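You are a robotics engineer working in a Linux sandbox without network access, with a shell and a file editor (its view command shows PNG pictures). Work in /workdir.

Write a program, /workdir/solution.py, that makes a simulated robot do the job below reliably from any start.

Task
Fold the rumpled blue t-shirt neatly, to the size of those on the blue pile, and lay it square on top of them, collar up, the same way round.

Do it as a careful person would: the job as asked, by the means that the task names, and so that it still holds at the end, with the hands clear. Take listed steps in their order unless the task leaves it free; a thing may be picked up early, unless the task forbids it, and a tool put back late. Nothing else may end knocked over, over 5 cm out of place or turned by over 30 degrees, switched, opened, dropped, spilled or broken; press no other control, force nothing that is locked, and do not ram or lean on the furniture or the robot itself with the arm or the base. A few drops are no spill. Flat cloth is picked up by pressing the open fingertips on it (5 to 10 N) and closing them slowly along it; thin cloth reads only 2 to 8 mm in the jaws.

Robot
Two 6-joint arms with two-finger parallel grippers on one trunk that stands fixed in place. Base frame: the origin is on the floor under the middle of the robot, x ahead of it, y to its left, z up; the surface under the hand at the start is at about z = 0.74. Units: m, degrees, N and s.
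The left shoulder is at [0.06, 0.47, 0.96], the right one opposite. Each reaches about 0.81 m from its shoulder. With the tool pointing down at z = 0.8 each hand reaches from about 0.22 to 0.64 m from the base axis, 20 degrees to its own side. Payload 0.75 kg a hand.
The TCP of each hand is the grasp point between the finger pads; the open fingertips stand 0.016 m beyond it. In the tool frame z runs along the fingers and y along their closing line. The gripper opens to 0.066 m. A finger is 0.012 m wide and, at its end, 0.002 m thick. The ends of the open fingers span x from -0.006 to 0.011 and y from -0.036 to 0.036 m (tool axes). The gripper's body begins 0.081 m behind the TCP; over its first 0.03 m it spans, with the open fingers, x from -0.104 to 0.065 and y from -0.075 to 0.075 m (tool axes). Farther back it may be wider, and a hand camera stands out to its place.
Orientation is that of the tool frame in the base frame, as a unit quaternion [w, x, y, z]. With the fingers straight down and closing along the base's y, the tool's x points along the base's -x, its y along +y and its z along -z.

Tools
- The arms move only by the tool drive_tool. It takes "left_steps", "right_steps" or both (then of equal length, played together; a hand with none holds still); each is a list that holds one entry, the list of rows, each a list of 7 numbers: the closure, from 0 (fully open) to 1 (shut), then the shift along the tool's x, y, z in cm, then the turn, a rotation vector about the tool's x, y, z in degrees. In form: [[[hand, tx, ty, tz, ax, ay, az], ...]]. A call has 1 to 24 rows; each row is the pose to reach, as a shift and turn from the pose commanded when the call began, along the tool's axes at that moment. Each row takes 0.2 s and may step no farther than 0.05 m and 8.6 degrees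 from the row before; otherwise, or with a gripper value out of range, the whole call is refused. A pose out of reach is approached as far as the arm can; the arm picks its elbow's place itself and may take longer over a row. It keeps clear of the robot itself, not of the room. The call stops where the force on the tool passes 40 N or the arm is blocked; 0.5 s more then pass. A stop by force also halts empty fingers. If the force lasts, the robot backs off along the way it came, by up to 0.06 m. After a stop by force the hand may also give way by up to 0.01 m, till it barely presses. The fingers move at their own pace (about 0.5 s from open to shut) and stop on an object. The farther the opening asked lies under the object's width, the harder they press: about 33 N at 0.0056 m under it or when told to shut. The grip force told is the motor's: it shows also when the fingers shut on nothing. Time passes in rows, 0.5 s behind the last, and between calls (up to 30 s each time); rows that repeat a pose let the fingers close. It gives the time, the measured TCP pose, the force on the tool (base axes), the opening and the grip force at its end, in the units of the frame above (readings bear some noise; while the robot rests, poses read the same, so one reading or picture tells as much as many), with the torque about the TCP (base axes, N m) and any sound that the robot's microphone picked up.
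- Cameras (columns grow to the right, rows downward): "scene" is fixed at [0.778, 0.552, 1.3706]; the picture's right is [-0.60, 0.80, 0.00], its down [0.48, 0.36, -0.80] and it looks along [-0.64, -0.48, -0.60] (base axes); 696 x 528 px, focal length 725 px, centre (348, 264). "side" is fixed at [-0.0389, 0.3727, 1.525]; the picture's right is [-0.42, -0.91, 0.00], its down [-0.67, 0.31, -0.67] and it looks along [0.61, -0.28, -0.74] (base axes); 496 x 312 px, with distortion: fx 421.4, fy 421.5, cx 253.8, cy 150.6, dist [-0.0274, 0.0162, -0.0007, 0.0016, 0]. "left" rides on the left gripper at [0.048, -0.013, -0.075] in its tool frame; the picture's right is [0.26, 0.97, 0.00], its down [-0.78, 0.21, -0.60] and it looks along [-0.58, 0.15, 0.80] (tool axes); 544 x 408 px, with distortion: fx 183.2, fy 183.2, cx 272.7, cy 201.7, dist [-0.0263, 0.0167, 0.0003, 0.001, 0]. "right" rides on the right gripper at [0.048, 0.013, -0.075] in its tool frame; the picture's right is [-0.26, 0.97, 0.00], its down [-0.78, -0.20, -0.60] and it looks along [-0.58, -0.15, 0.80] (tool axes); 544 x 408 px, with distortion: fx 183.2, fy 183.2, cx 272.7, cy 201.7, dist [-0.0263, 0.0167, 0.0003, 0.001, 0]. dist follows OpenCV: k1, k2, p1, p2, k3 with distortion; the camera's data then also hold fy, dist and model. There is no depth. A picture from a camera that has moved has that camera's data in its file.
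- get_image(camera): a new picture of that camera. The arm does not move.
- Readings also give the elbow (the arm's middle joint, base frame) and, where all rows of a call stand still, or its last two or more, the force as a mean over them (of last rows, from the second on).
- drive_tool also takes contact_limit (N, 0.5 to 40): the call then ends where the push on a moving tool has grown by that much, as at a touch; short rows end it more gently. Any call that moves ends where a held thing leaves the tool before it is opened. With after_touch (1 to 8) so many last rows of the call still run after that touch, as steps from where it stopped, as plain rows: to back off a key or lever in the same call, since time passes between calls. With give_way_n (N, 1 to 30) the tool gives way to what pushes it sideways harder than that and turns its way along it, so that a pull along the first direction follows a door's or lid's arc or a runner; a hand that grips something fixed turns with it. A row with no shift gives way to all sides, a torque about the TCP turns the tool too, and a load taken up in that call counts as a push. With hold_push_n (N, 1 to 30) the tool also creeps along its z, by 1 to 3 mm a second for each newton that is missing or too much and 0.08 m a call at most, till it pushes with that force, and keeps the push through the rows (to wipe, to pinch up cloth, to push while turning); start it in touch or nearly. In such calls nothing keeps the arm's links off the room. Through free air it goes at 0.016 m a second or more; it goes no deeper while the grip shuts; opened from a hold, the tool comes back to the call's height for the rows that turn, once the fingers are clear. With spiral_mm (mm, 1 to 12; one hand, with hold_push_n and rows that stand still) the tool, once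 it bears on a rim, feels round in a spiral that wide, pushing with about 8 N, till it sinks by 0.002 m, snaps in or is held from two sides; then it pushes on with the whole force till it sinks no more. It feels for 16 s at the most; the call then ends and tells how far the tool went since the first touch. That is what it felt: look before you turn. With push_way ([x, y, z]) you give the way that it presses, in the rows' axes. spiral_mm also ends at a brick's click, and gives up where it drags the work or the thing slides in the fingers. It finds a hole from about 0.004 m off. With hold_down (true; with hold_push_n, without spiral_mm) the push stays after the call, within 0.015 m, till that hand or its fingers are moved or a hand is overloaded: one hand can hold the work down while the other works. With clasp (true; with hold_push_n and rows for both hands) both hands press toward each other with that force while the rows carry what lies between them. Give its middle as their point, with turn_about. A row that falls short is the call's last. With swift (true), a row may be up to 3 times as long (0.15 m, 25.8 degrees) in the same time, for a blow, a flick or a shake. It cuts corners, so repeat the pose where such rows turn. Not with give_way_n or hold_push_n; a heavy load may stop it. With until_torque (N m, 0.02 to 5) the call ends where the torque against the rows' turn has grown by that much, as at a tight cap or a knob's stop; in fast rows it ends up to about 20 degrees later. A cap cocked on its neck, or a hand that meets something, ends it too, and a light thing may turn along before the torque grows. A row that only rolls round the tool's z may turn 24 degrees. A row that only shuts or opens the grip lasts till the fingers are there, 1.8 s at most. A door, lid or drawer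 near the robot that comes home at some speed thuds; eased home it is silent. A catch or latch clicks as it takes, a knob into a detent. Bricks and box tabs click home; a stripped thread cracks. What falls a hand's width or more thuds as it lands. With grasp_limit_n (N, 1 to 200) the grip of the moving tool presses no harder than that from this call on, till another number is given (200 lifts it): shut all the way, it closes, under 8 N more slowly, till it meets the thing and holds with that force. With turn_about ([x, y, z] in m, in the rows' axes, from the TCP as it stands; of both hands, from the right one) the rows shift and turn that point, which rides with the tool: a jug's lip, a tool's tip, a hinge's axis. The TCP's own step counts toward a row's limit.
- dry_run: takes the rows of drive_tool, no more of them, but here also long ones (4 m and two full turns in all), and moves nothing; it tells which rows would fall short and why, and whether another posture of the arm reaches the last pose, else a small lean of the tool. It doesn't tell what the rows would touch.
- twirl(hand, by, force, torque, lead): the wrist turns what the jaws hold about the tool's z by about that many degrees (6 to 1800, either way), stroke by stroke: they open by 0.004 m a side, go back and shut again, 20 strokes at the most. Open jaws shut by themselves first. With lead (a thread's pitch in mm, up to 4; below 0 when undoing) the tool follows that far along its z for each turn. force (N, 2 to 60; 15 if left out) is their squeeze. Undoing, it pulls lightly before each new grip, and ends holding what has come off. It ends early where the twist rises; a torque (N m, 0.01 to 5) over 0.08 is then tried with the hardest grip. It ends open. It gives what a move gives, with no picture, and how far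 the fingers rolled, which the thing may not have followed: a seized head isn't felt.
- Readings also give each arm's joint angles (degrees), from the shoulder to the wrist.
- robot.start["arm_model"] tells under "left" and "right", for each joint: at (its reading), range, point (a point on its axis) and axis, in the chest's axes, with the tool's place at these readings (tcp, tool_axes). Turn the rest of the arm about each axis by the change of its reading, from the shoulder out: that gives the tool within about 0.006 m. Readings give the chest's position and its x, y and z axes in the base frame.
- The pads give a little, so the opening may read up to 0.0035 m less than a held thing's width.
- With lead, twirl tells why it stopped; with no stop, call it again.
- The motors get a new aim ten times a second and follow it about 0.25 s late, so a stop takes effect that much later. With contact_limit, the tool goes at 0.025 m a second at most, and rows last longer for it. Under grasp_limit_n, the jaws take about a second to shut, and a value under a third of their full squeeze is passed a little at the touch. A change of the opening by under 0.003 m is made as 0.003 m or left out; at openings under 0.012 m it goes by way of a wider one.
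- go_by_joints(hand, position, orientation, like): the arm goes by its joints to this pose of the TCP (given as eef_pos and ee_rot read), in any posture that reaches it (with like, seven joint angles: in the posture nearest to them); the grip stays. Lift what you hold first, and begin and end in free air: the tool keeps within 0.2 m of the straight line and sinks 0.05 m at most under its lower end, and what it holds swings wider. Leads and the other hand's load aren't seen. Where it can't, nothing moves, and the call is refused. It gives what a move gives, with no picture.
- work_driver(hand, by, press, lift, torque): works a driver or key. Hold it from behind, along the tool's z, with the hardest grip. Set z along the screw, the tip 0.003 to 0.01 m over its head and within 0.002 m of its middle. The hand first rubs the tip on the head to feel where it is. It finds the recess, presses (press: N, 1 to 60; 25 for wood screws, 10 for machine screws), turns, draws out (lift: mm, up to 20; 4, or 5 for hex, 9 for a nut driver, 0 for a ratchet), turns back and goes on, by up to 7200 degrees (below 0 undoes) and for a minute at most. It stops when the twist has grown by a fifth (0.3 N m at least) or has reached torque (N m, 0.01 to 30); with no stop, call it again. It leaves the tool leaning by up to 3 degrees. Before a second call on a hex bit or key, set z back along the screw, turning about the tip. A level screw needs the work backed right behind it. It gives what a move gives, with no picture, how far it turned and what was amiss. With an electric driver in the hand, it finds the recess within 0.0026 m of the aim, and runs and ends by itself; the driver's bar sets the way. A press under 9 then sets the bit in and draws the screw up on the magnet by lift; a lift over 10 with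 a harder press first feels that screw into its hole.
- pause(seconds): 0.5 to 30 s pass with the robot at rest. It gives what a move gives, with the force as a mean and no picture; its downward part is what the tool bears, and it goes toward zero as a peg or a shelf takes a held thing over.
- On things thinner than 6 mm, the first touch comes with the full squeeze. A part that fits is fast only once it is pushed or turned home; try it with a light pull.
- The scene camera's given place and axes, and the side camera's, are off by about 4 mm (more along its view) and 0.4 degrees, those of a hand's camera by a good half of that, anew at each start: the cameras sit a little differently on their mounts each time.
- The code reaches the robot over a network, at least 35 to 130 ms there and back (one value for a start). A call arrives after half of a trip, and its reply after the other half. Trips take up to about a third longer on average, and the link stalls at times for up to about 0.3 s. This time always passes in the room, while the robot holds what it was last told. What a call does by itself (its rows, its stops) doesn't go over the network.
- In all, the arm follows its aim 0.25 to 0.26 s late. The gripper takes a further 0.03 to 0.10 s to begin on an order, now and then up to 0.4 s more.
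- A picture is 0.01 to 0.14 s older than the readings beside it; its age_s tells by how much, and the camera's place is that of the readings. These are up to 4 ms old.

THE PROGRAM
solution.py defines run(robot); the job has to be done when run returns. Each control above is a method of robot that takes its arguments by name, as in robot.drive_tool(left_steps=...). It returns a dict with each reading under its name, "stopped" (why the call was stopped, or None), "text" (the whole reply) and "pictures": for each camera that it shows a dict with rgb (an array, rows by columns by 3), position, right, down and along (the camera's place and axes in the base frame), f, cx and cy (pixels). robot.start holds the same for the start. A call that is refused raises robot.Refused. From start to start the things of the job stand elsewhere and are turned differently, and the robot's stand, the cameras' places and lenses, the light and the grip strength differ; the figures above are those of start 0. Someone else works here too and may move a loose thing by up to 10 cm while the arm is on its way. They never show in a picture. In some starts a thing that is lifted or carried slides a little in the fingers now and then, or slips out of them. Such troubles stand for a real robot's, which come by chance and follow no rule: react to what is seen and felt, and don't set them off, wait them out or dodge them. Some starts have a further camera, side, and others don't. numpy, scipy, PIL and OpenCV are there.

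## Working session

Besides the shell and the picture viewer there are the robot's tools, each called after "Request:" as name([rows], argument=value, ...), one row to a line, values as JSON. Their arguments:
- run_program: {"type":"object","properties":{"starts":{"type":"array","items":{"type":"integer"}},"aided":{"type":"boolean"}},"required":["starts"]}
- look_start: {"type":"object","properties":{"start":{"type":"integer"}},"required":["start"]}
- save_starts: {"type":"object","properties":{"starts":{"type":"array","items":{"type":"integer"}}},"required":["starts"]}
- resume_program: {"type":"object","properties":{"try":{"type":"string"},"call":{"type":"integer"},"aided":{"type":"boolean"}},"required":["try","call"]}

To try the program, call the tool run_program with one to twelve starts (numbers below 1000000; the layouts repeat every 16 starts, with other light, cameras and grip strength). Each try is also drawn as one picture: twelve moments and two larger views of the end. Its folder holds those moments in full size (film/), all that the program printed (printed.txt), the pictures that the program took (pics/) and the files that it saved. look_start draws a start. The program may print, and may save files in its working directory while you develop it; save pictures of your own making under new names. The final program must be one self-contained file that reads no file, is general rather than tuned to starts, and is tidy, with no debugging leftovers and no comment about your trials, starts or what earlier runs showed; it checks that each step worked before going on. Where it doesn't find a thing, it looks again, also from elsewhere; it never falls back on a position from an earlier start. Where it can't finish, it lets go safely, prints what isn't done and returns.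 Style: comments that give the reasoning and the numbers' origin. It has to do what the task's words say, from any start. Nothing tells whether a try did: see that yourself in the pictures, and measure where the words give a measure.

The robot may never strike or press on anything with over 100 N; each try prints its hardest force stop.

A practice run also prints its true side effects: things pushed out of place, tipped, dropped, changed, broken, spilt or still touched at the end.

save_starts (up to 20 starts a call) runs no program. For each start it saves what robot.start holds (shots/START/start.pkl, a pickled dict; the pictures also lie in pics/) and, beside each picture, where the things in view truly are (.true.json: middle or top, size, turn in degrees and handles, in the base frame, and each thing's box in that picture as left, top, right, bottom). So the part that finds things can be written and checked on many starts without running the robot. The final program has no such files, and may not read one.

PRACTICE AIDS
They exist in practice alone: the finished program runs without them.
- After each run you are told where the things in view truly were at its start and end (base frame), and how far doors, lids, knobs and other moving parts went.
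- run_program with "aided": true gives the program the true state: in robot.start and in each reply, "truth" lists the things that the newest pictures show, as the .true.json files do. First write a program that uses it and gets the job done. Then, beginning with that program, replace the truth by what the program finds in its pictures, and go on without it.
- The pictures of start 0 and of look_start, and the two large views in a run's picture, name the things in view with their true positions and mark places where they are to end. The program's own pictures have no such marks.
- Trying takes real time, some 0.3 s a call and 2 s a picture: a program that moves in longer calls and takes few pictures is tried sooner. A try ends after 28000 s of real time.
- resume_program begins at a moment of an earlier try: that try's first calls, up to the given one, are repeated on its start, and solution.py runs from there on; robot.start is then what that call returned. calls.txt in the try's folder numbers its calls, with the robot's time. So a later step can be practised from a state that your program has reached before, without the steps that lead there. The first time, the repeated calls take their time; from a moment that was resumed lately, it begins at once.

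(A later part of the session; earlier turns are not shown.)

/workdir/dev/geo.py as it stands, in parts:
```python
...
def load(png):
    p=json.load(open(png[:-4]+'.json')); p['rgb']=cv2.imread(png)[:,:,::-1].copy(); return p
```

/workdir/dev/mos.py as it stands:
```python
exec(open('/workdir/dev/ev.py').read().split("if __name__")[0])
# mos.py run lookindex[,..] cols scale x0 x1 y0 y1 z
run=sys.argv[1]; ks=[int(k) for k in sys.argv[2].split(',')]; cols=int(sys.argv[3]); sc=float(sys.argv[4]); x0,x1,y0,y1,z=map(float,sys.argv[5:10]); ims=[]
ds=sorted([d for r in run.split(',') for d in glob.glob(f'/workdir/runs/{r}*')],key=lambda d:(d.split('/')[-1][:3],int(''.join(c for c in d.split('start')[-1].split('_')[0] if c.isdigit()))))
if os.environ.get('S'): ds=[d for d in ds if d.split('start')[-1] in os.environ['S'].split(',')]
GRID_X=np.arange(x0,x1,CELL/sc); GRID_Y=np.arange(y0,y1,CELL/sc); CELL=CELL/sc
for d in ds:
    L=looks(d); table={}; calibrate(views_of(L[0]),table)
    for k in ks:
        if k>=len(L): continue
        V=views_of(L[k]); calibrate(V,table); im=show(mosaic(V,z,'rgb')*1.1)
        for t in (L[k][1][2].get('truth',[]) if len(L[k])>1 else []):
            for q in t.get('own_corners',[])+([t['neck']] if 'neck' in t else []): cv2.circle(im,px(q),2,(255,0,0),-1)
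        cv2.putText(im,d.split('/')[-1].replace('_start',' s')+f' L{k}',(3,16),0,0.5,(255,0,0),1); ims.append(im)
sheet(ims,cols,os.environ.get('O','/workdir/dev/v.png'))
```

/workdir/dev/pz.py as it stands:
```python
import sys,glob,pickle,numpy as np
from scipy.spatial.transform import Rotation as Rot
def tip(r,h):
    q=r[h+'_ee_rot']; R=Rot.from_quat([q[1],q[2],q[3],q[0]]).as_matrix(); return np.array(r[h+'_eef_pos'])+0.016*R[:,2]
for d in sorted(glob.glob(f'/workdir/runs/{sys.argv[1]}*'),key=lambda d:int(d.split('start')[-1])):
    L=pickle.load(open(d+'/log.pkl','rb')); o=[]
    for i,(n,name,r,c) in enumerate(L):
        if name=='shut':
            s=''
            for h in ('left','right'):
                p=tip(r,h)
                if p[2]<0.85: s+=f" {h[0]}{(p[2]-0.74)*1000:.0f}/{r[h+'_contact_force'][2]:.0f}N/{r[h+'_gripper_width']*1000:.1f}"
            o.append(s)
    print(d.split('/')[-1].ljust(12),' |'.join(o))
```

View /workdir/dev/v.png

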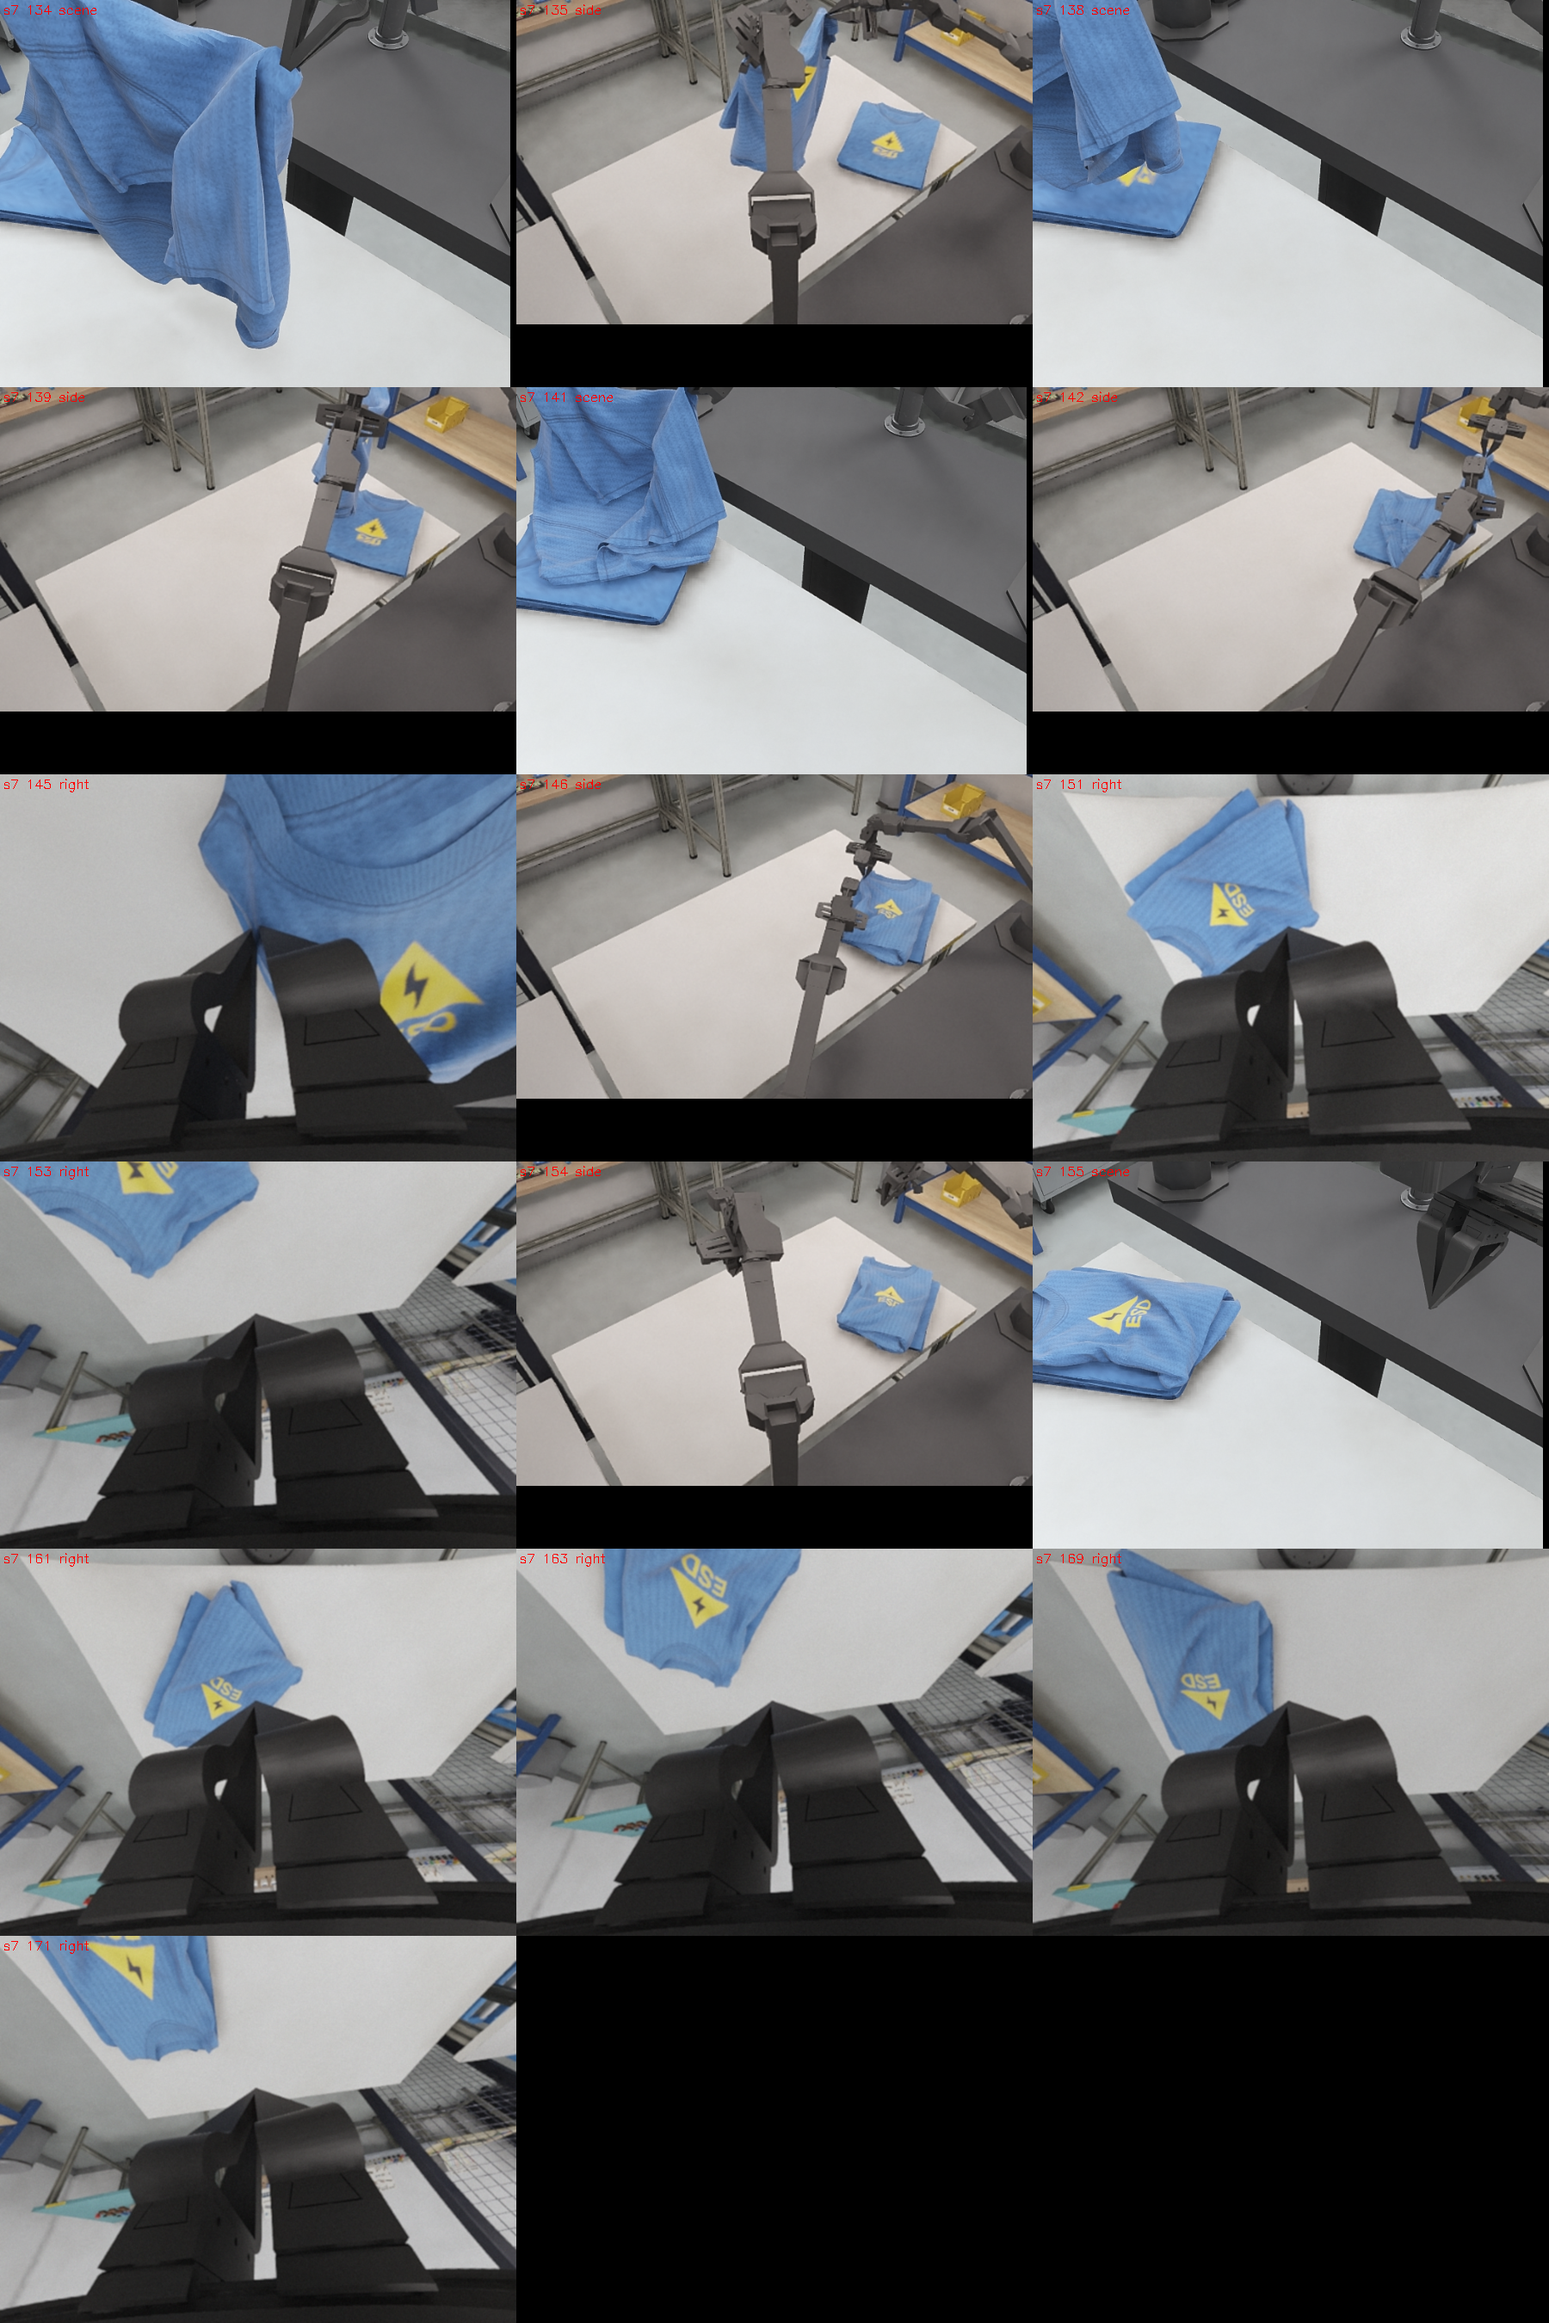

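```bash
cd /workdir && cat > dev/sc.py <<'EOF'
import sys,glob,pickle,numpy as np,re
from scipy.spatial.transform import Rotation as Rot
def tip(r,h):
    q=r[h+'_ee_rot']; R=Rot.from_quat([q[1],q[2],q[3],q[0]]).as_matrix(); return np.array(r[h+'_eef_pos'])+0.016*R[:,2],R
for d in sorted(glob.glob(f'/workdir/runs/{sys.argv[1]}*'),key=lambda d:int(d.split('start')[-1])):
    L=pickle.load(open(d+'/log.pkl','rb')); print(d.split('/')[-1]); on=False
    for i,(n,name,r,c) in enumerate(L):
        if name.startswith('s-') and name[:6]!='s-over' or (on and name=='shut'):
            on=name!='shut'; s=''
            for h in ('left','right'):
                p,R=tip(r,h)
                if p[2]<0.85:
                    low=p-(r[h+'_gripper_width']/2+0.002)*R[:,1]*np.sign(R[2,1])
                    s+=f"  {h[0]} lean{np.degrees(np.arccos(-R[2,2])):.0f} x{low[0]:.3f} z{(low[2]-0.74)*1000:.0f} F{np.round(r[h+'_contact_force']).astype(int)} w{r[h+'_gripper_width']*1000:.1f}"
            print('  ',n,name.ljust(8),s,(r['stopped'] or '')[:30],' '.join(v[:60] for k,v in r.items() if ' hand' in k))
EOF
python dev/sc.py 011; grep -h -B1 -A3 "again" runs/011_start3/dbg.txt | cut -c1-220 | head -30
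```

```text
011_start0
   55 s-down     l lean41 x0.383 z0 F[-6  1  7] w65.7 stopped in row 3 (left hand):  the force on the tool passed its limit at 41 N (the readings
   57 s-slide    l lean40 x0.385 z0 F[-4 -1  9] w65.7 stopped in row 3 (left hand):  the force on the tool passed its limit at 41 N (the readings
   59 shut       l lean40 x0.409 z21 F[-2 -2  3] w0.0  
   105 s-down     r lean40 x0.376 z48 F[1 4 3] w65.7  row 1 (row 1: joint 6 at its end (1 is at the shoulder); sho
   106 s-down*    r lean40 x0.375 z34 F[2 4 4] w65.7  row 1 (row 1: joint 6 at its end (1 is at the shoulder); sho
   109 s-slide    r lean40 x0.376 z26 F[ -6 -14   2] w65.7  row 1 (row 1: joint 6 at its end (1 is at the shoulder); sho
   110 s-slide*   r lean40 x0.389 z16 F[ -7 -12   4] w65.7  row 1 (row 1: joint 6 at its end (1 is at the shoulder); sho
   113 shut       r lean40 x0.416 z37 F[-5 -9  2] w0.0  
011_start2
   50 s-down     l lean41 x0.387 z6 F[-6  0 10] w65.9 stopped in row 3 (left hand):  the force on the tool passed its limit at 45 N (the readings
   52 s-slide    l lean40 x0.387 z6 F[-6 -3 12] w65.9 stopped in row 3 (left hand):  the force on the tool passed its limit at 56 N (the readings
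   54 shut       l lean41 x0.414 z28 F[0 0 3] w0.0  
   106 s-down     l lean26 x0.390 z16 F[0 0 6] w65.9  r lean25 x0.392 z5 F[2 4 4] w65.5  row 2 (row 2: joint 6 at its end (1 is at the shoulder); sho
   107 s-down*    l lean25 x0.389 z13 F[0 0 6] w65.9  r lean26 x0.387 z1 F[11 17  5] w64.4  row 1 (row 1: joint 6 at its end (1 is at the shoulder); sho
   110 s-slide    l lean24 x0.403 z-1 F[-4 -2  9] w65.9  r lean24 x0.393 z1 F[ 8 12  3] w65.2 stopped in row 4 (left hand):  the force on the tool passed its limit at 52 N (the readings
   113 shut       l lean24 x0.432 z12 F[-2  1  0] w2.5  r lean24 x0.418 z13 F[ 0 -1 -1] w0.0  
011_start3
   50 s-down     l lean52 x0.366 z0 F[-8 -1  8] w65.1 stopped in row 2 (left hand):  the force on the tool passed its limit at 42 N (the readings
   52 s-slide    l lean52 x0.367 z0 F[-4 -1  8] w65.1 stopped in row 3 (left hand):  the force on the tool passed its limit at 43 N (the readings
   54 shut       l lean52 x0.387 z26 F[-1 -2  1] w0.0  
   108 s-down     row 1 (row 1: joint 6 at its end (1 is at the shoulder); sho
   109 s-down*    row 1 (row 1: joint 6 at its end (1 is at the shoulder); sho
011_start4
   54 s-down     l lean28 x0.371 z-0 F[-12  -6  27] w65.8  
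   56 s-slide    l lean27 x0.371 z-1 F[-17  -7  22] w66.0 stopped in row 3 (left hand):  the force on the tool passed its limit at 54 N (the readings
   58 shut       l lean28 x0.400 z15 F[1 1 1] w2.4  
011_start5
   56 s-down     l lean42 x0.373 z-1 F[-16 -11  31] w65.9  
   58 s-slide    l lean41 x0.374 z-1 F[-5 -1 11] w65.5 stopped in row 2 (left hand):  the force on the tool passed its limit at 49 N (the readings
   60 shut       l lean42 x0.399 z22 F[0 0 4] w0.0  
   106 s-down     r lean41 x0.377 z75 F[0 3 4] w65.5  row 1 (row 1: joint 6 at its end (1 is at the shoulder); sho
   107 s-down*    r lean41 x0.375 z55 F[2 3 4] w65.5  row 1 (row 1: joint 6 at its end (1 is at the shoulder); sho
   110 s-slide    r lean40 x0.375 z46 F[ -6 -14   2] w65.5  row 1 (row 1: joint 6 at its end (1 is at the shoulder); sho
   111 s-slide*   r lean40 x0.387 z33 F[ -7 -13   2] w65.5  row 1 (row 1: joint 6 at its end (1 is at the shoulder); sho
   114 shut       r lean40 x0.413 z54 F[ -5 -10   2] w0.0  
011_start6
   61 s-down     l lean54 x0.380 z30 F[-7 -8  4] w66.0 stopped in row 2 (left hand):  the force on the tool passed its limit at 58 N (the readings
   63 s-slide    l lean54 x0.385 z28 F[-4 -7  2] w66.0 stopped in row 3 (left hand):  the force on the tool passed its limit at 40 N (the readings
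   65 shut       l lean54 x0.404 z55 F[ 0 -1  3] w0.0  
   112 s-down     row 1 (row 1: joint 6 at its end (1 is at the shoulder); sho
   113 s-down*    row 1 (row 1: joint 6 at its end (1 is at the shoulder); sho
011_start7
   50 s-down     l lean27 x0.369 z-0 F[-17  -9  29] w66.0  
   52 s-slide    l lean26 x0.369 z-0 F[-8 -5 13] w66.0 stopped in row 3 (left hand):  the force on the tool passed its limit at 58 N (the readings
   54 shut       l lean26 x0.398 z14 F[-3  0  1] w3.2  
   99 s-down     l lean27 x0.360 z0 F[-18  12  32] w66.0  r lean27 x0.390 z3 F[ 2  6 17] w65.5  
   102 s-slide    l lean26 x0.360 z0 F[-4  0  9] w66.0  r lean27 x0.390 z4 F[-2 -2  5] w65.9 stopped in row 2 (left hand):  the force on the tool passed its limit at 42 N (the readings
   105 shut       l lean27 x0.389 z15 F[0 1 1] w3.7  r lean27 x0.418 z18 F[ 0 -2  1] w3.6  
011_start8
   55 s-down     l lean42 x0.394 z13 F[ 0 -1  2] w66.1 stopped in row 2 (left hand):  the force on the tool passed its limit at 40 N (the readings
   57 s-slide    l lean42 x0.411 z12 F[3 1 0] w66.1 stopped in row 3 (left hand):  the force on the tool passed its limit at 40 N (the readings
   59 shut       l lean42 x0.435 z33 F[2 1 2] w0.0  
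   105 s-down     row 1 (row 1: joint 6 at its end (1 is at the shoulder); sho
   106 s-down*    row 1 (row 1: joint 6 at its end (1 is at the shoulder); sho
   109 s-slide    row 1 (row 1: joint 6 at its end (1 is at the shoulder); sho
   110 s-slide*   row 1 (row 1: joint 6 at its end (1 is at the shoulder); sho
   113 shut       
011_start9
   51 s-down     l lean40 x0.411 z1 F[-18  -2  35] w65.5  
   53 s-slide    l lean40 x0.411 z1 F[4 1 0] w66.1 stopped in row 2 (left hand):  the force on the tool passed its limit at 56 N (the readings
   55 shut       l lean40 x0.435 z22 F[-2  2  2] w3.6  
   109 s-down     row 1 (row 1: joint 6 at its end (1 is at the shoulder); sho
   110 s-down*    row 1 (row 1: joint 6 at its end (1 is at the shoulder); sho
011_start11
   50 s-down     l lean41 x0.370 z-4 F[-7  0 14] w65.5 stopped in row 3 (left hand):  the force on the tool passed its limit at 41 N (the readings
   52 s-slide    l lean40 x0.370 z-4 F[-8  1 13] w66.0 stopped in row 3 (left hand):  the force on the tool passed its limit at 56 N (the readings
   54 shut       l lean40 x0.396 z17 F[-2 -1  4] w0.0  
   101 s-down     row 1 (row 1: joint 6 at its end (1 is at the shoulder); sho
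   102 s-down*    row 1 (row 1: joint 6 at its end (1 is at the shoulder); sho
011_start14
   52 s-down     l lean41 x0.389 z9 F[-3 -2  2] w65.9 stopped in row 2 (left hand):  the force on the tool passed its limit at 40 N (the readings
   54 s-slide    l lean41 x0.412 z10 F[5 0 0] w65.9 stopped in row 4 (left hand):  the force on the tool passed its limit at 40 N (the readings
   56 shut       l lean41 x0.436 z31 F[3 3 0] w0.0  
011_start15
   60 s-down     l lean33 x0.373 z-4 F[-14  -7  24] w65.8  
   62 s-slide    l lean34 x0.380 z-4 F[-10  -3  17] w65.8 stopped in row 2 (left hand):  the force on the tool passed its limit at 40 N (the readings
   64 shut       l lean33 x0.402 z12 F[2 1 0] w2.8  
   109 s-down     l lean34 x0.362 z-3 F[-18  12  32] w65.8  r lean34 x0.368 z2 F[ 1  9 13] w65.1  
   112 s-slide    l lean34 x0.365 z-2 F[ 1 -1  4] w65.8  r lean34 x0.369 z2 F[ 3  6 -1] w66.1 stopped in row 3 (left hand):  the force on the tool passed its limit at 40 N (the readings
   115 shut       l lean34 x0.390 z15 F[2 0 0] w4.2  r lean34 x0.396 z19 F[ 0 -1  0] w0.0  
    r [ 0.444 -0.142  1.185] off [-6. -2.  5.] F[4. 4. 5.] w0.0 
   again
[57 move* t=90.0 real=887] 
    l [0.552 0.475 0.865] off [-63. 183. -54.] F[-1.  0. -7.] w0.0 row 1 (row 1: joint 4 at its end (1 is at the shoulder); short by 0.025 m and 5.
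    r [ 0.444 -0.142  1.185] off [-6. -2.  5.] F[3. 2. 4.] w0.0 
--
    r [ 0.444 -0.142  1.185] off [-6. -2.  5.] F[3. 2. 4.] w0.0 
   again
[61 move* t=91.9 real=892] 
    l [0.555 0.459 0.867] off [137. 464.  85.] F[ 7. -0. -4.] w0.0 row 1 (row 1: joint 4 at its end (1 is at the shoulder); short by 0.023 m and 5.
    r [ 0.444 -0.142  1.185] off [-6. -2.  5.] F[3. 3. 4.] w0.0 
--
    r [ 0.445 -0.142  1.184] off [-5. -2.  4.] F[2. 3. 3.] w0.0 
   again
[66 move* t=97.7 real=902] 
    l [0.385 0.214 1.006] off [ 5. 14.  6.] F[-6.  6. -3.] w0.0 row 11 (row 11: joint 6 at its end (1 is at the shoulder); short by 0.015 m and 
    r [ 0.445 -0.142  1.184] off [-5. -2.  4.] F[2. 2. 3.] w0.0 
--
    r [ 0.359 -0.138  1.097] off [-1.  2. -3.] F[ 9. 10.  6.] w0.0 
   again
[68 look* t=100.6 real=907] 
    l [0.364 0.313 1.109] off [  4. -17. -21.] F[ 2. -1. -5.] w0.0 row 2 (row 2: joint 4 at its end (1 is at the shoulder); short by 0.027 m and 6.
    r [ 0.357 -0.141  1.097] off [-3. -1. -3.] F[-0. -0. -6.] w0.0 
--
    r [ 0.392 -0.155  1.064] off [ 32. -15. -36.] F[ 3.  2. -2.] w0.0074 
   again
[78 look* t=116.5 real=939] 
    l [0.372 0.327 1.137] off [12. -3.  7.] F[ 9. -4.  6.] w0.0 row 2 (row 2: joint 4, 5 at its end (1 is at the shoulder); short by 0.013 m and
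    r [ 0.358 -0.141  1.098] off [-2. -1. -2.] F[ 0.  1. -5.] w0.0 
--
```

```bash
cd /workdir && python dev/mos.py 011 1 4 0.95 0.2 0.85 -0.15 0.70 0.745; for s in 0 2 3 4 5 6 7 8 9 11 14 15; do echo s$s $(grep -A3 "^neck" runs/011_start$s/dbg.txt | cut -c1-70 | tail -2) ; done
```

```text
s0 l [0.699 0.573 0.859] off [ 2. -12. 9.] F[-19. -7. -1.] w0.00 r [0.647 0.026 1.045] off [-12. 1. -4.] F[-15. -9. -3.] w0.00
s2 l [0.702 0.573 0.861] off [ 6. -12. 11.] F[-18. -6. -1.] w0.00 r [0.65 0.026 1.046] off [-9. 1. -3.] F[-15. -9. -3.] w0.0025
s3 l [0.693 0.576 0.854] off [-2. -9. 4.] F[-17. -6. 1.] w0.003 r [0.648 0.027 1.043] off [-11. 2. -4.] F[-16. -8. -3.] w0.00
s4 l [0.692 0.564 0.858] off [-3. -8. 8.] F[-24. -7. 0.] w0.0033 r [0.662 0.022 1.032] off [-8. 10. -2.] F[-18. -11. -4.] w0.0031
s5 l [0.693 0.56 0.858] off [ -2. -13. 8.] F[-18. -6. 1.] w0.00 r [0.657 0.018 1.027] off [-13. 6. -8.] F[-18. -11. -3.] w0.00
s6 l [0.689 0.563 0.858] off [-6. -8. 8.] F[-7. -5. 1.] w0.0025 r [0.655 0.021 1.031] off [-15. 9. -2.] F[-17. -8. -3.] w0.00
s7 l [0.697 0.575 0.857] off [ -0. -10. 7.] F[-23. -6. -1.] w0.00 r [0.648 0.033 1.044] off [-11. 8. -6.] F[-18. -10. -4.] w0.00
s8 l [0.694 0.557 0.852] off [-1. -7. 2.] F[-19. -4. -0.] w0.0029 r [0.669 0.008 1.025] off [-6. 3. -2.] F[-17. -12. -2.] w0.0025
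s9 l [0.692 0.558 0.854] off [-3. -8. 4.] F[-22. -7. -2.] w0.0027 r [0.662 0.013 1.022] off [-11. 7. -7.] F[-19. -11. -4.] w0.00
s11 l [0.688 0.556 0.854] off [-9. -7. 4.] F[-20. -6. -0.] w0.0025 r [0.668 0.006 1.021] off [-8. 3. -6.] F[-19. -11. -3.] w0.003
s14 l [0.715 0.553 0.851] off [-3. -9. 1.] F[-19. -6. 1.] w0.003 r [0.664 0.006 1.047] off [-13. 4. -7.] F[-19. -9. -5.] w0.00
s15 l [0.696 0.569 0.855] off [ -0. -16. 5.] F[-21. -7. 0.] w0.00 r [0.642 0.03 1.04 ] off [-17. 5. -8.] F[-16. -9. -3.] w0.00
```

View /workdir/dev/v.png

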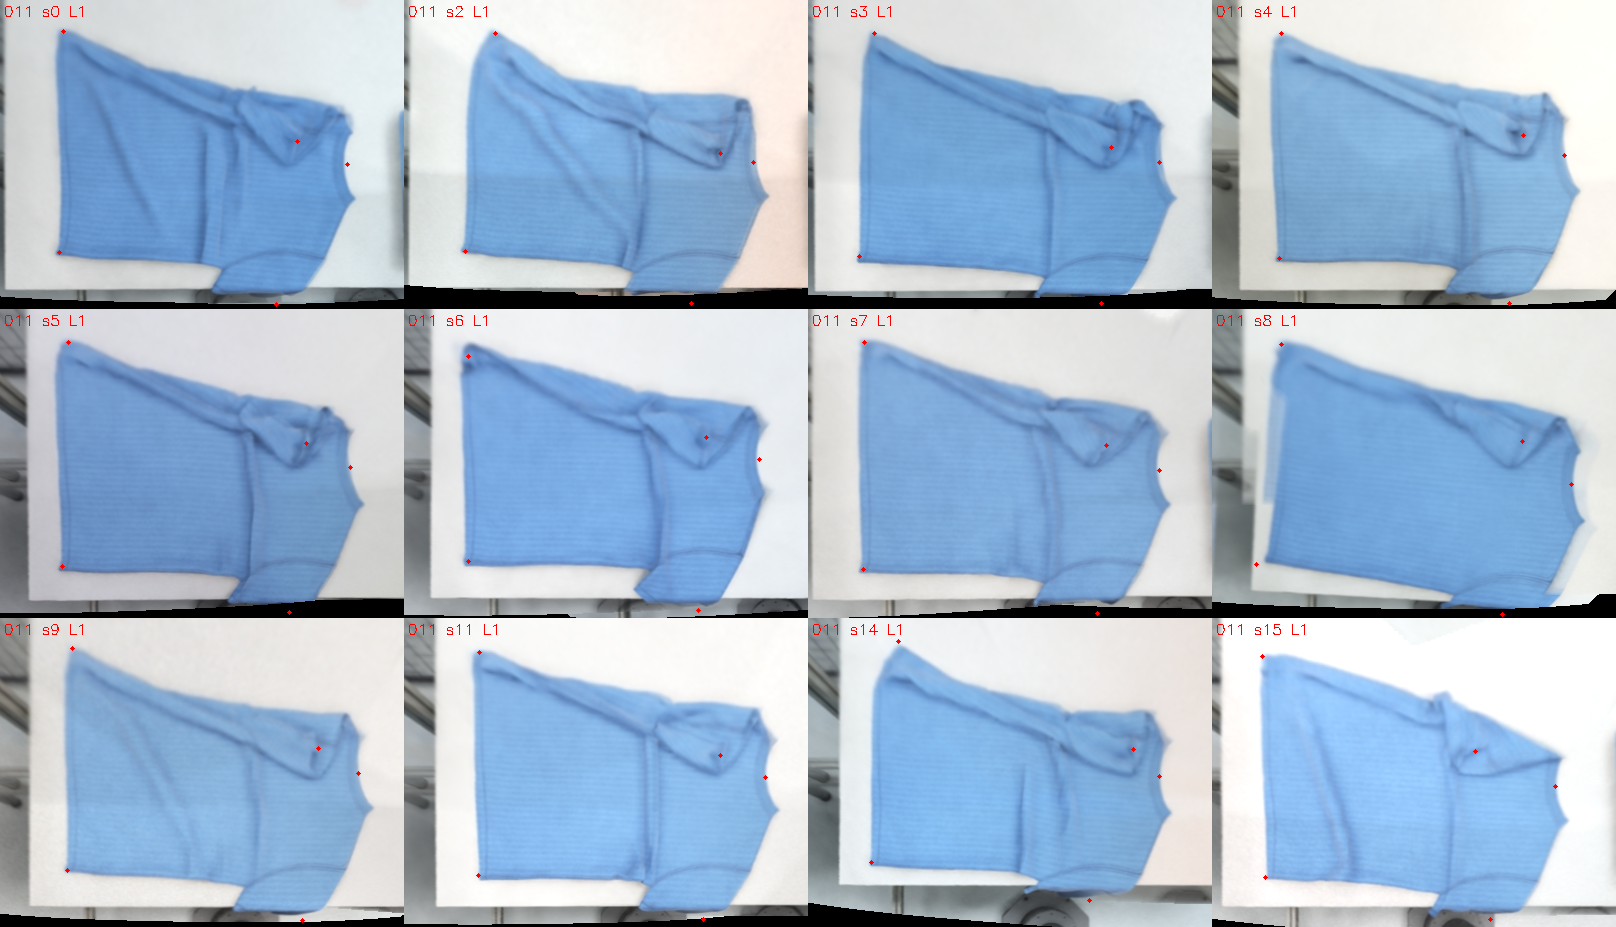

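```bash
cd /workdir && S=3,4,6,9,11,14 python dev/mos.py 011 2,3 4 0.95 0.2 0.85 -0.15 0.70 0.748; python dev/pz.py 011
```

```text
011_start0    l3/11N/6.0 r2/10N/4.3 | l3/10N/2.7 r2/9N/4.2 | l2/9N/2.3 r3/10N/2.5 | r3/11N/3.0 | l22/3N/0.0 | r38/2N/0.0
011_start2    l2/9N/2.2 r3/10N/5.0 | l1/12N/5.4 r3/9N/6.5 | r3/9N/3.6 | l29/3N/0.0 | l13/0N/2.5 r14/-1N/0.0
011_start3    l3/10N/5.2 r1/9N/4.4 | l1/8N/4.8 r2/10N/3.3 | r1/10N/3.0 | l28/1N/0.0
011_start4    l2/10N/4.0 r1/10N/3.1 | l1/4N/25.7 r-1/0N/45.1 | r0/10N/2.4 | l16/1N/2.4
011_start5    l3/10N/6.8 r3/10N/6.1 | l2/10N/4.0 r3/9N/3.2 | l1/12N/2.2 r4/10N/5.0 | r6/1N/19.8 | l23/4N/0.0 | r55/2N/0.0
011_start6    l3/11N/7.0 r-0/10N/5.6 | l3/10N/7.0 r-0/9N/5.4 | l3/8N/5.3 r-0/9N/5.3 | l2/11N/2.2 r0/9N/2.4 | r3/10N/3.6 | l57/3N/0.0
011_start7    l3/10N/5.3 r2/10N/5.2 | l2/10N/3.0 r3/10N/5.8 | r4/14N/3.0 | l15/1N/3.2 | l17/1N/3.7 r20/1N/3.6
011_start8    l3/10N/6.8 r5/10N/5.0 | l3/11N/3.1 r5/10N/5.0 | l2/11N/6.1 r6/9N/1.6 | r6/10N/2.9 | l35/2N/0.0 |
011_start9    l3/10N/3.1 r1/8N/7.6 | l2/12N/3.2 r-1/9N/6.7 | r3/10N/4.9 | l25/2N/3.6
011_start11   l4/9N/2.5 r0/9N/3.5 | l2/11N/6.0 r2/10N/4.7 | r1/9N/3.2 | l19/4N/0.0
011_start14   l3/9N/3.2 r3/10N/6.2 | l2/10N/2.4 r2/10N/5.1 | r8/0N/0.0 | l33/-0N/0.0
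011_start15   l3/11N/7.0 r3/10N/5.9 | l3/10N/7.7 r3/10N/5.9 | l3/11N/8.4 r3/10N/5.9 | l3/12N/2.4 r2/9N/2.4 | r2/9N/3.2 | l14/-0N/2.8 | l17/0N/4.2 r20/-0N/0.0
```

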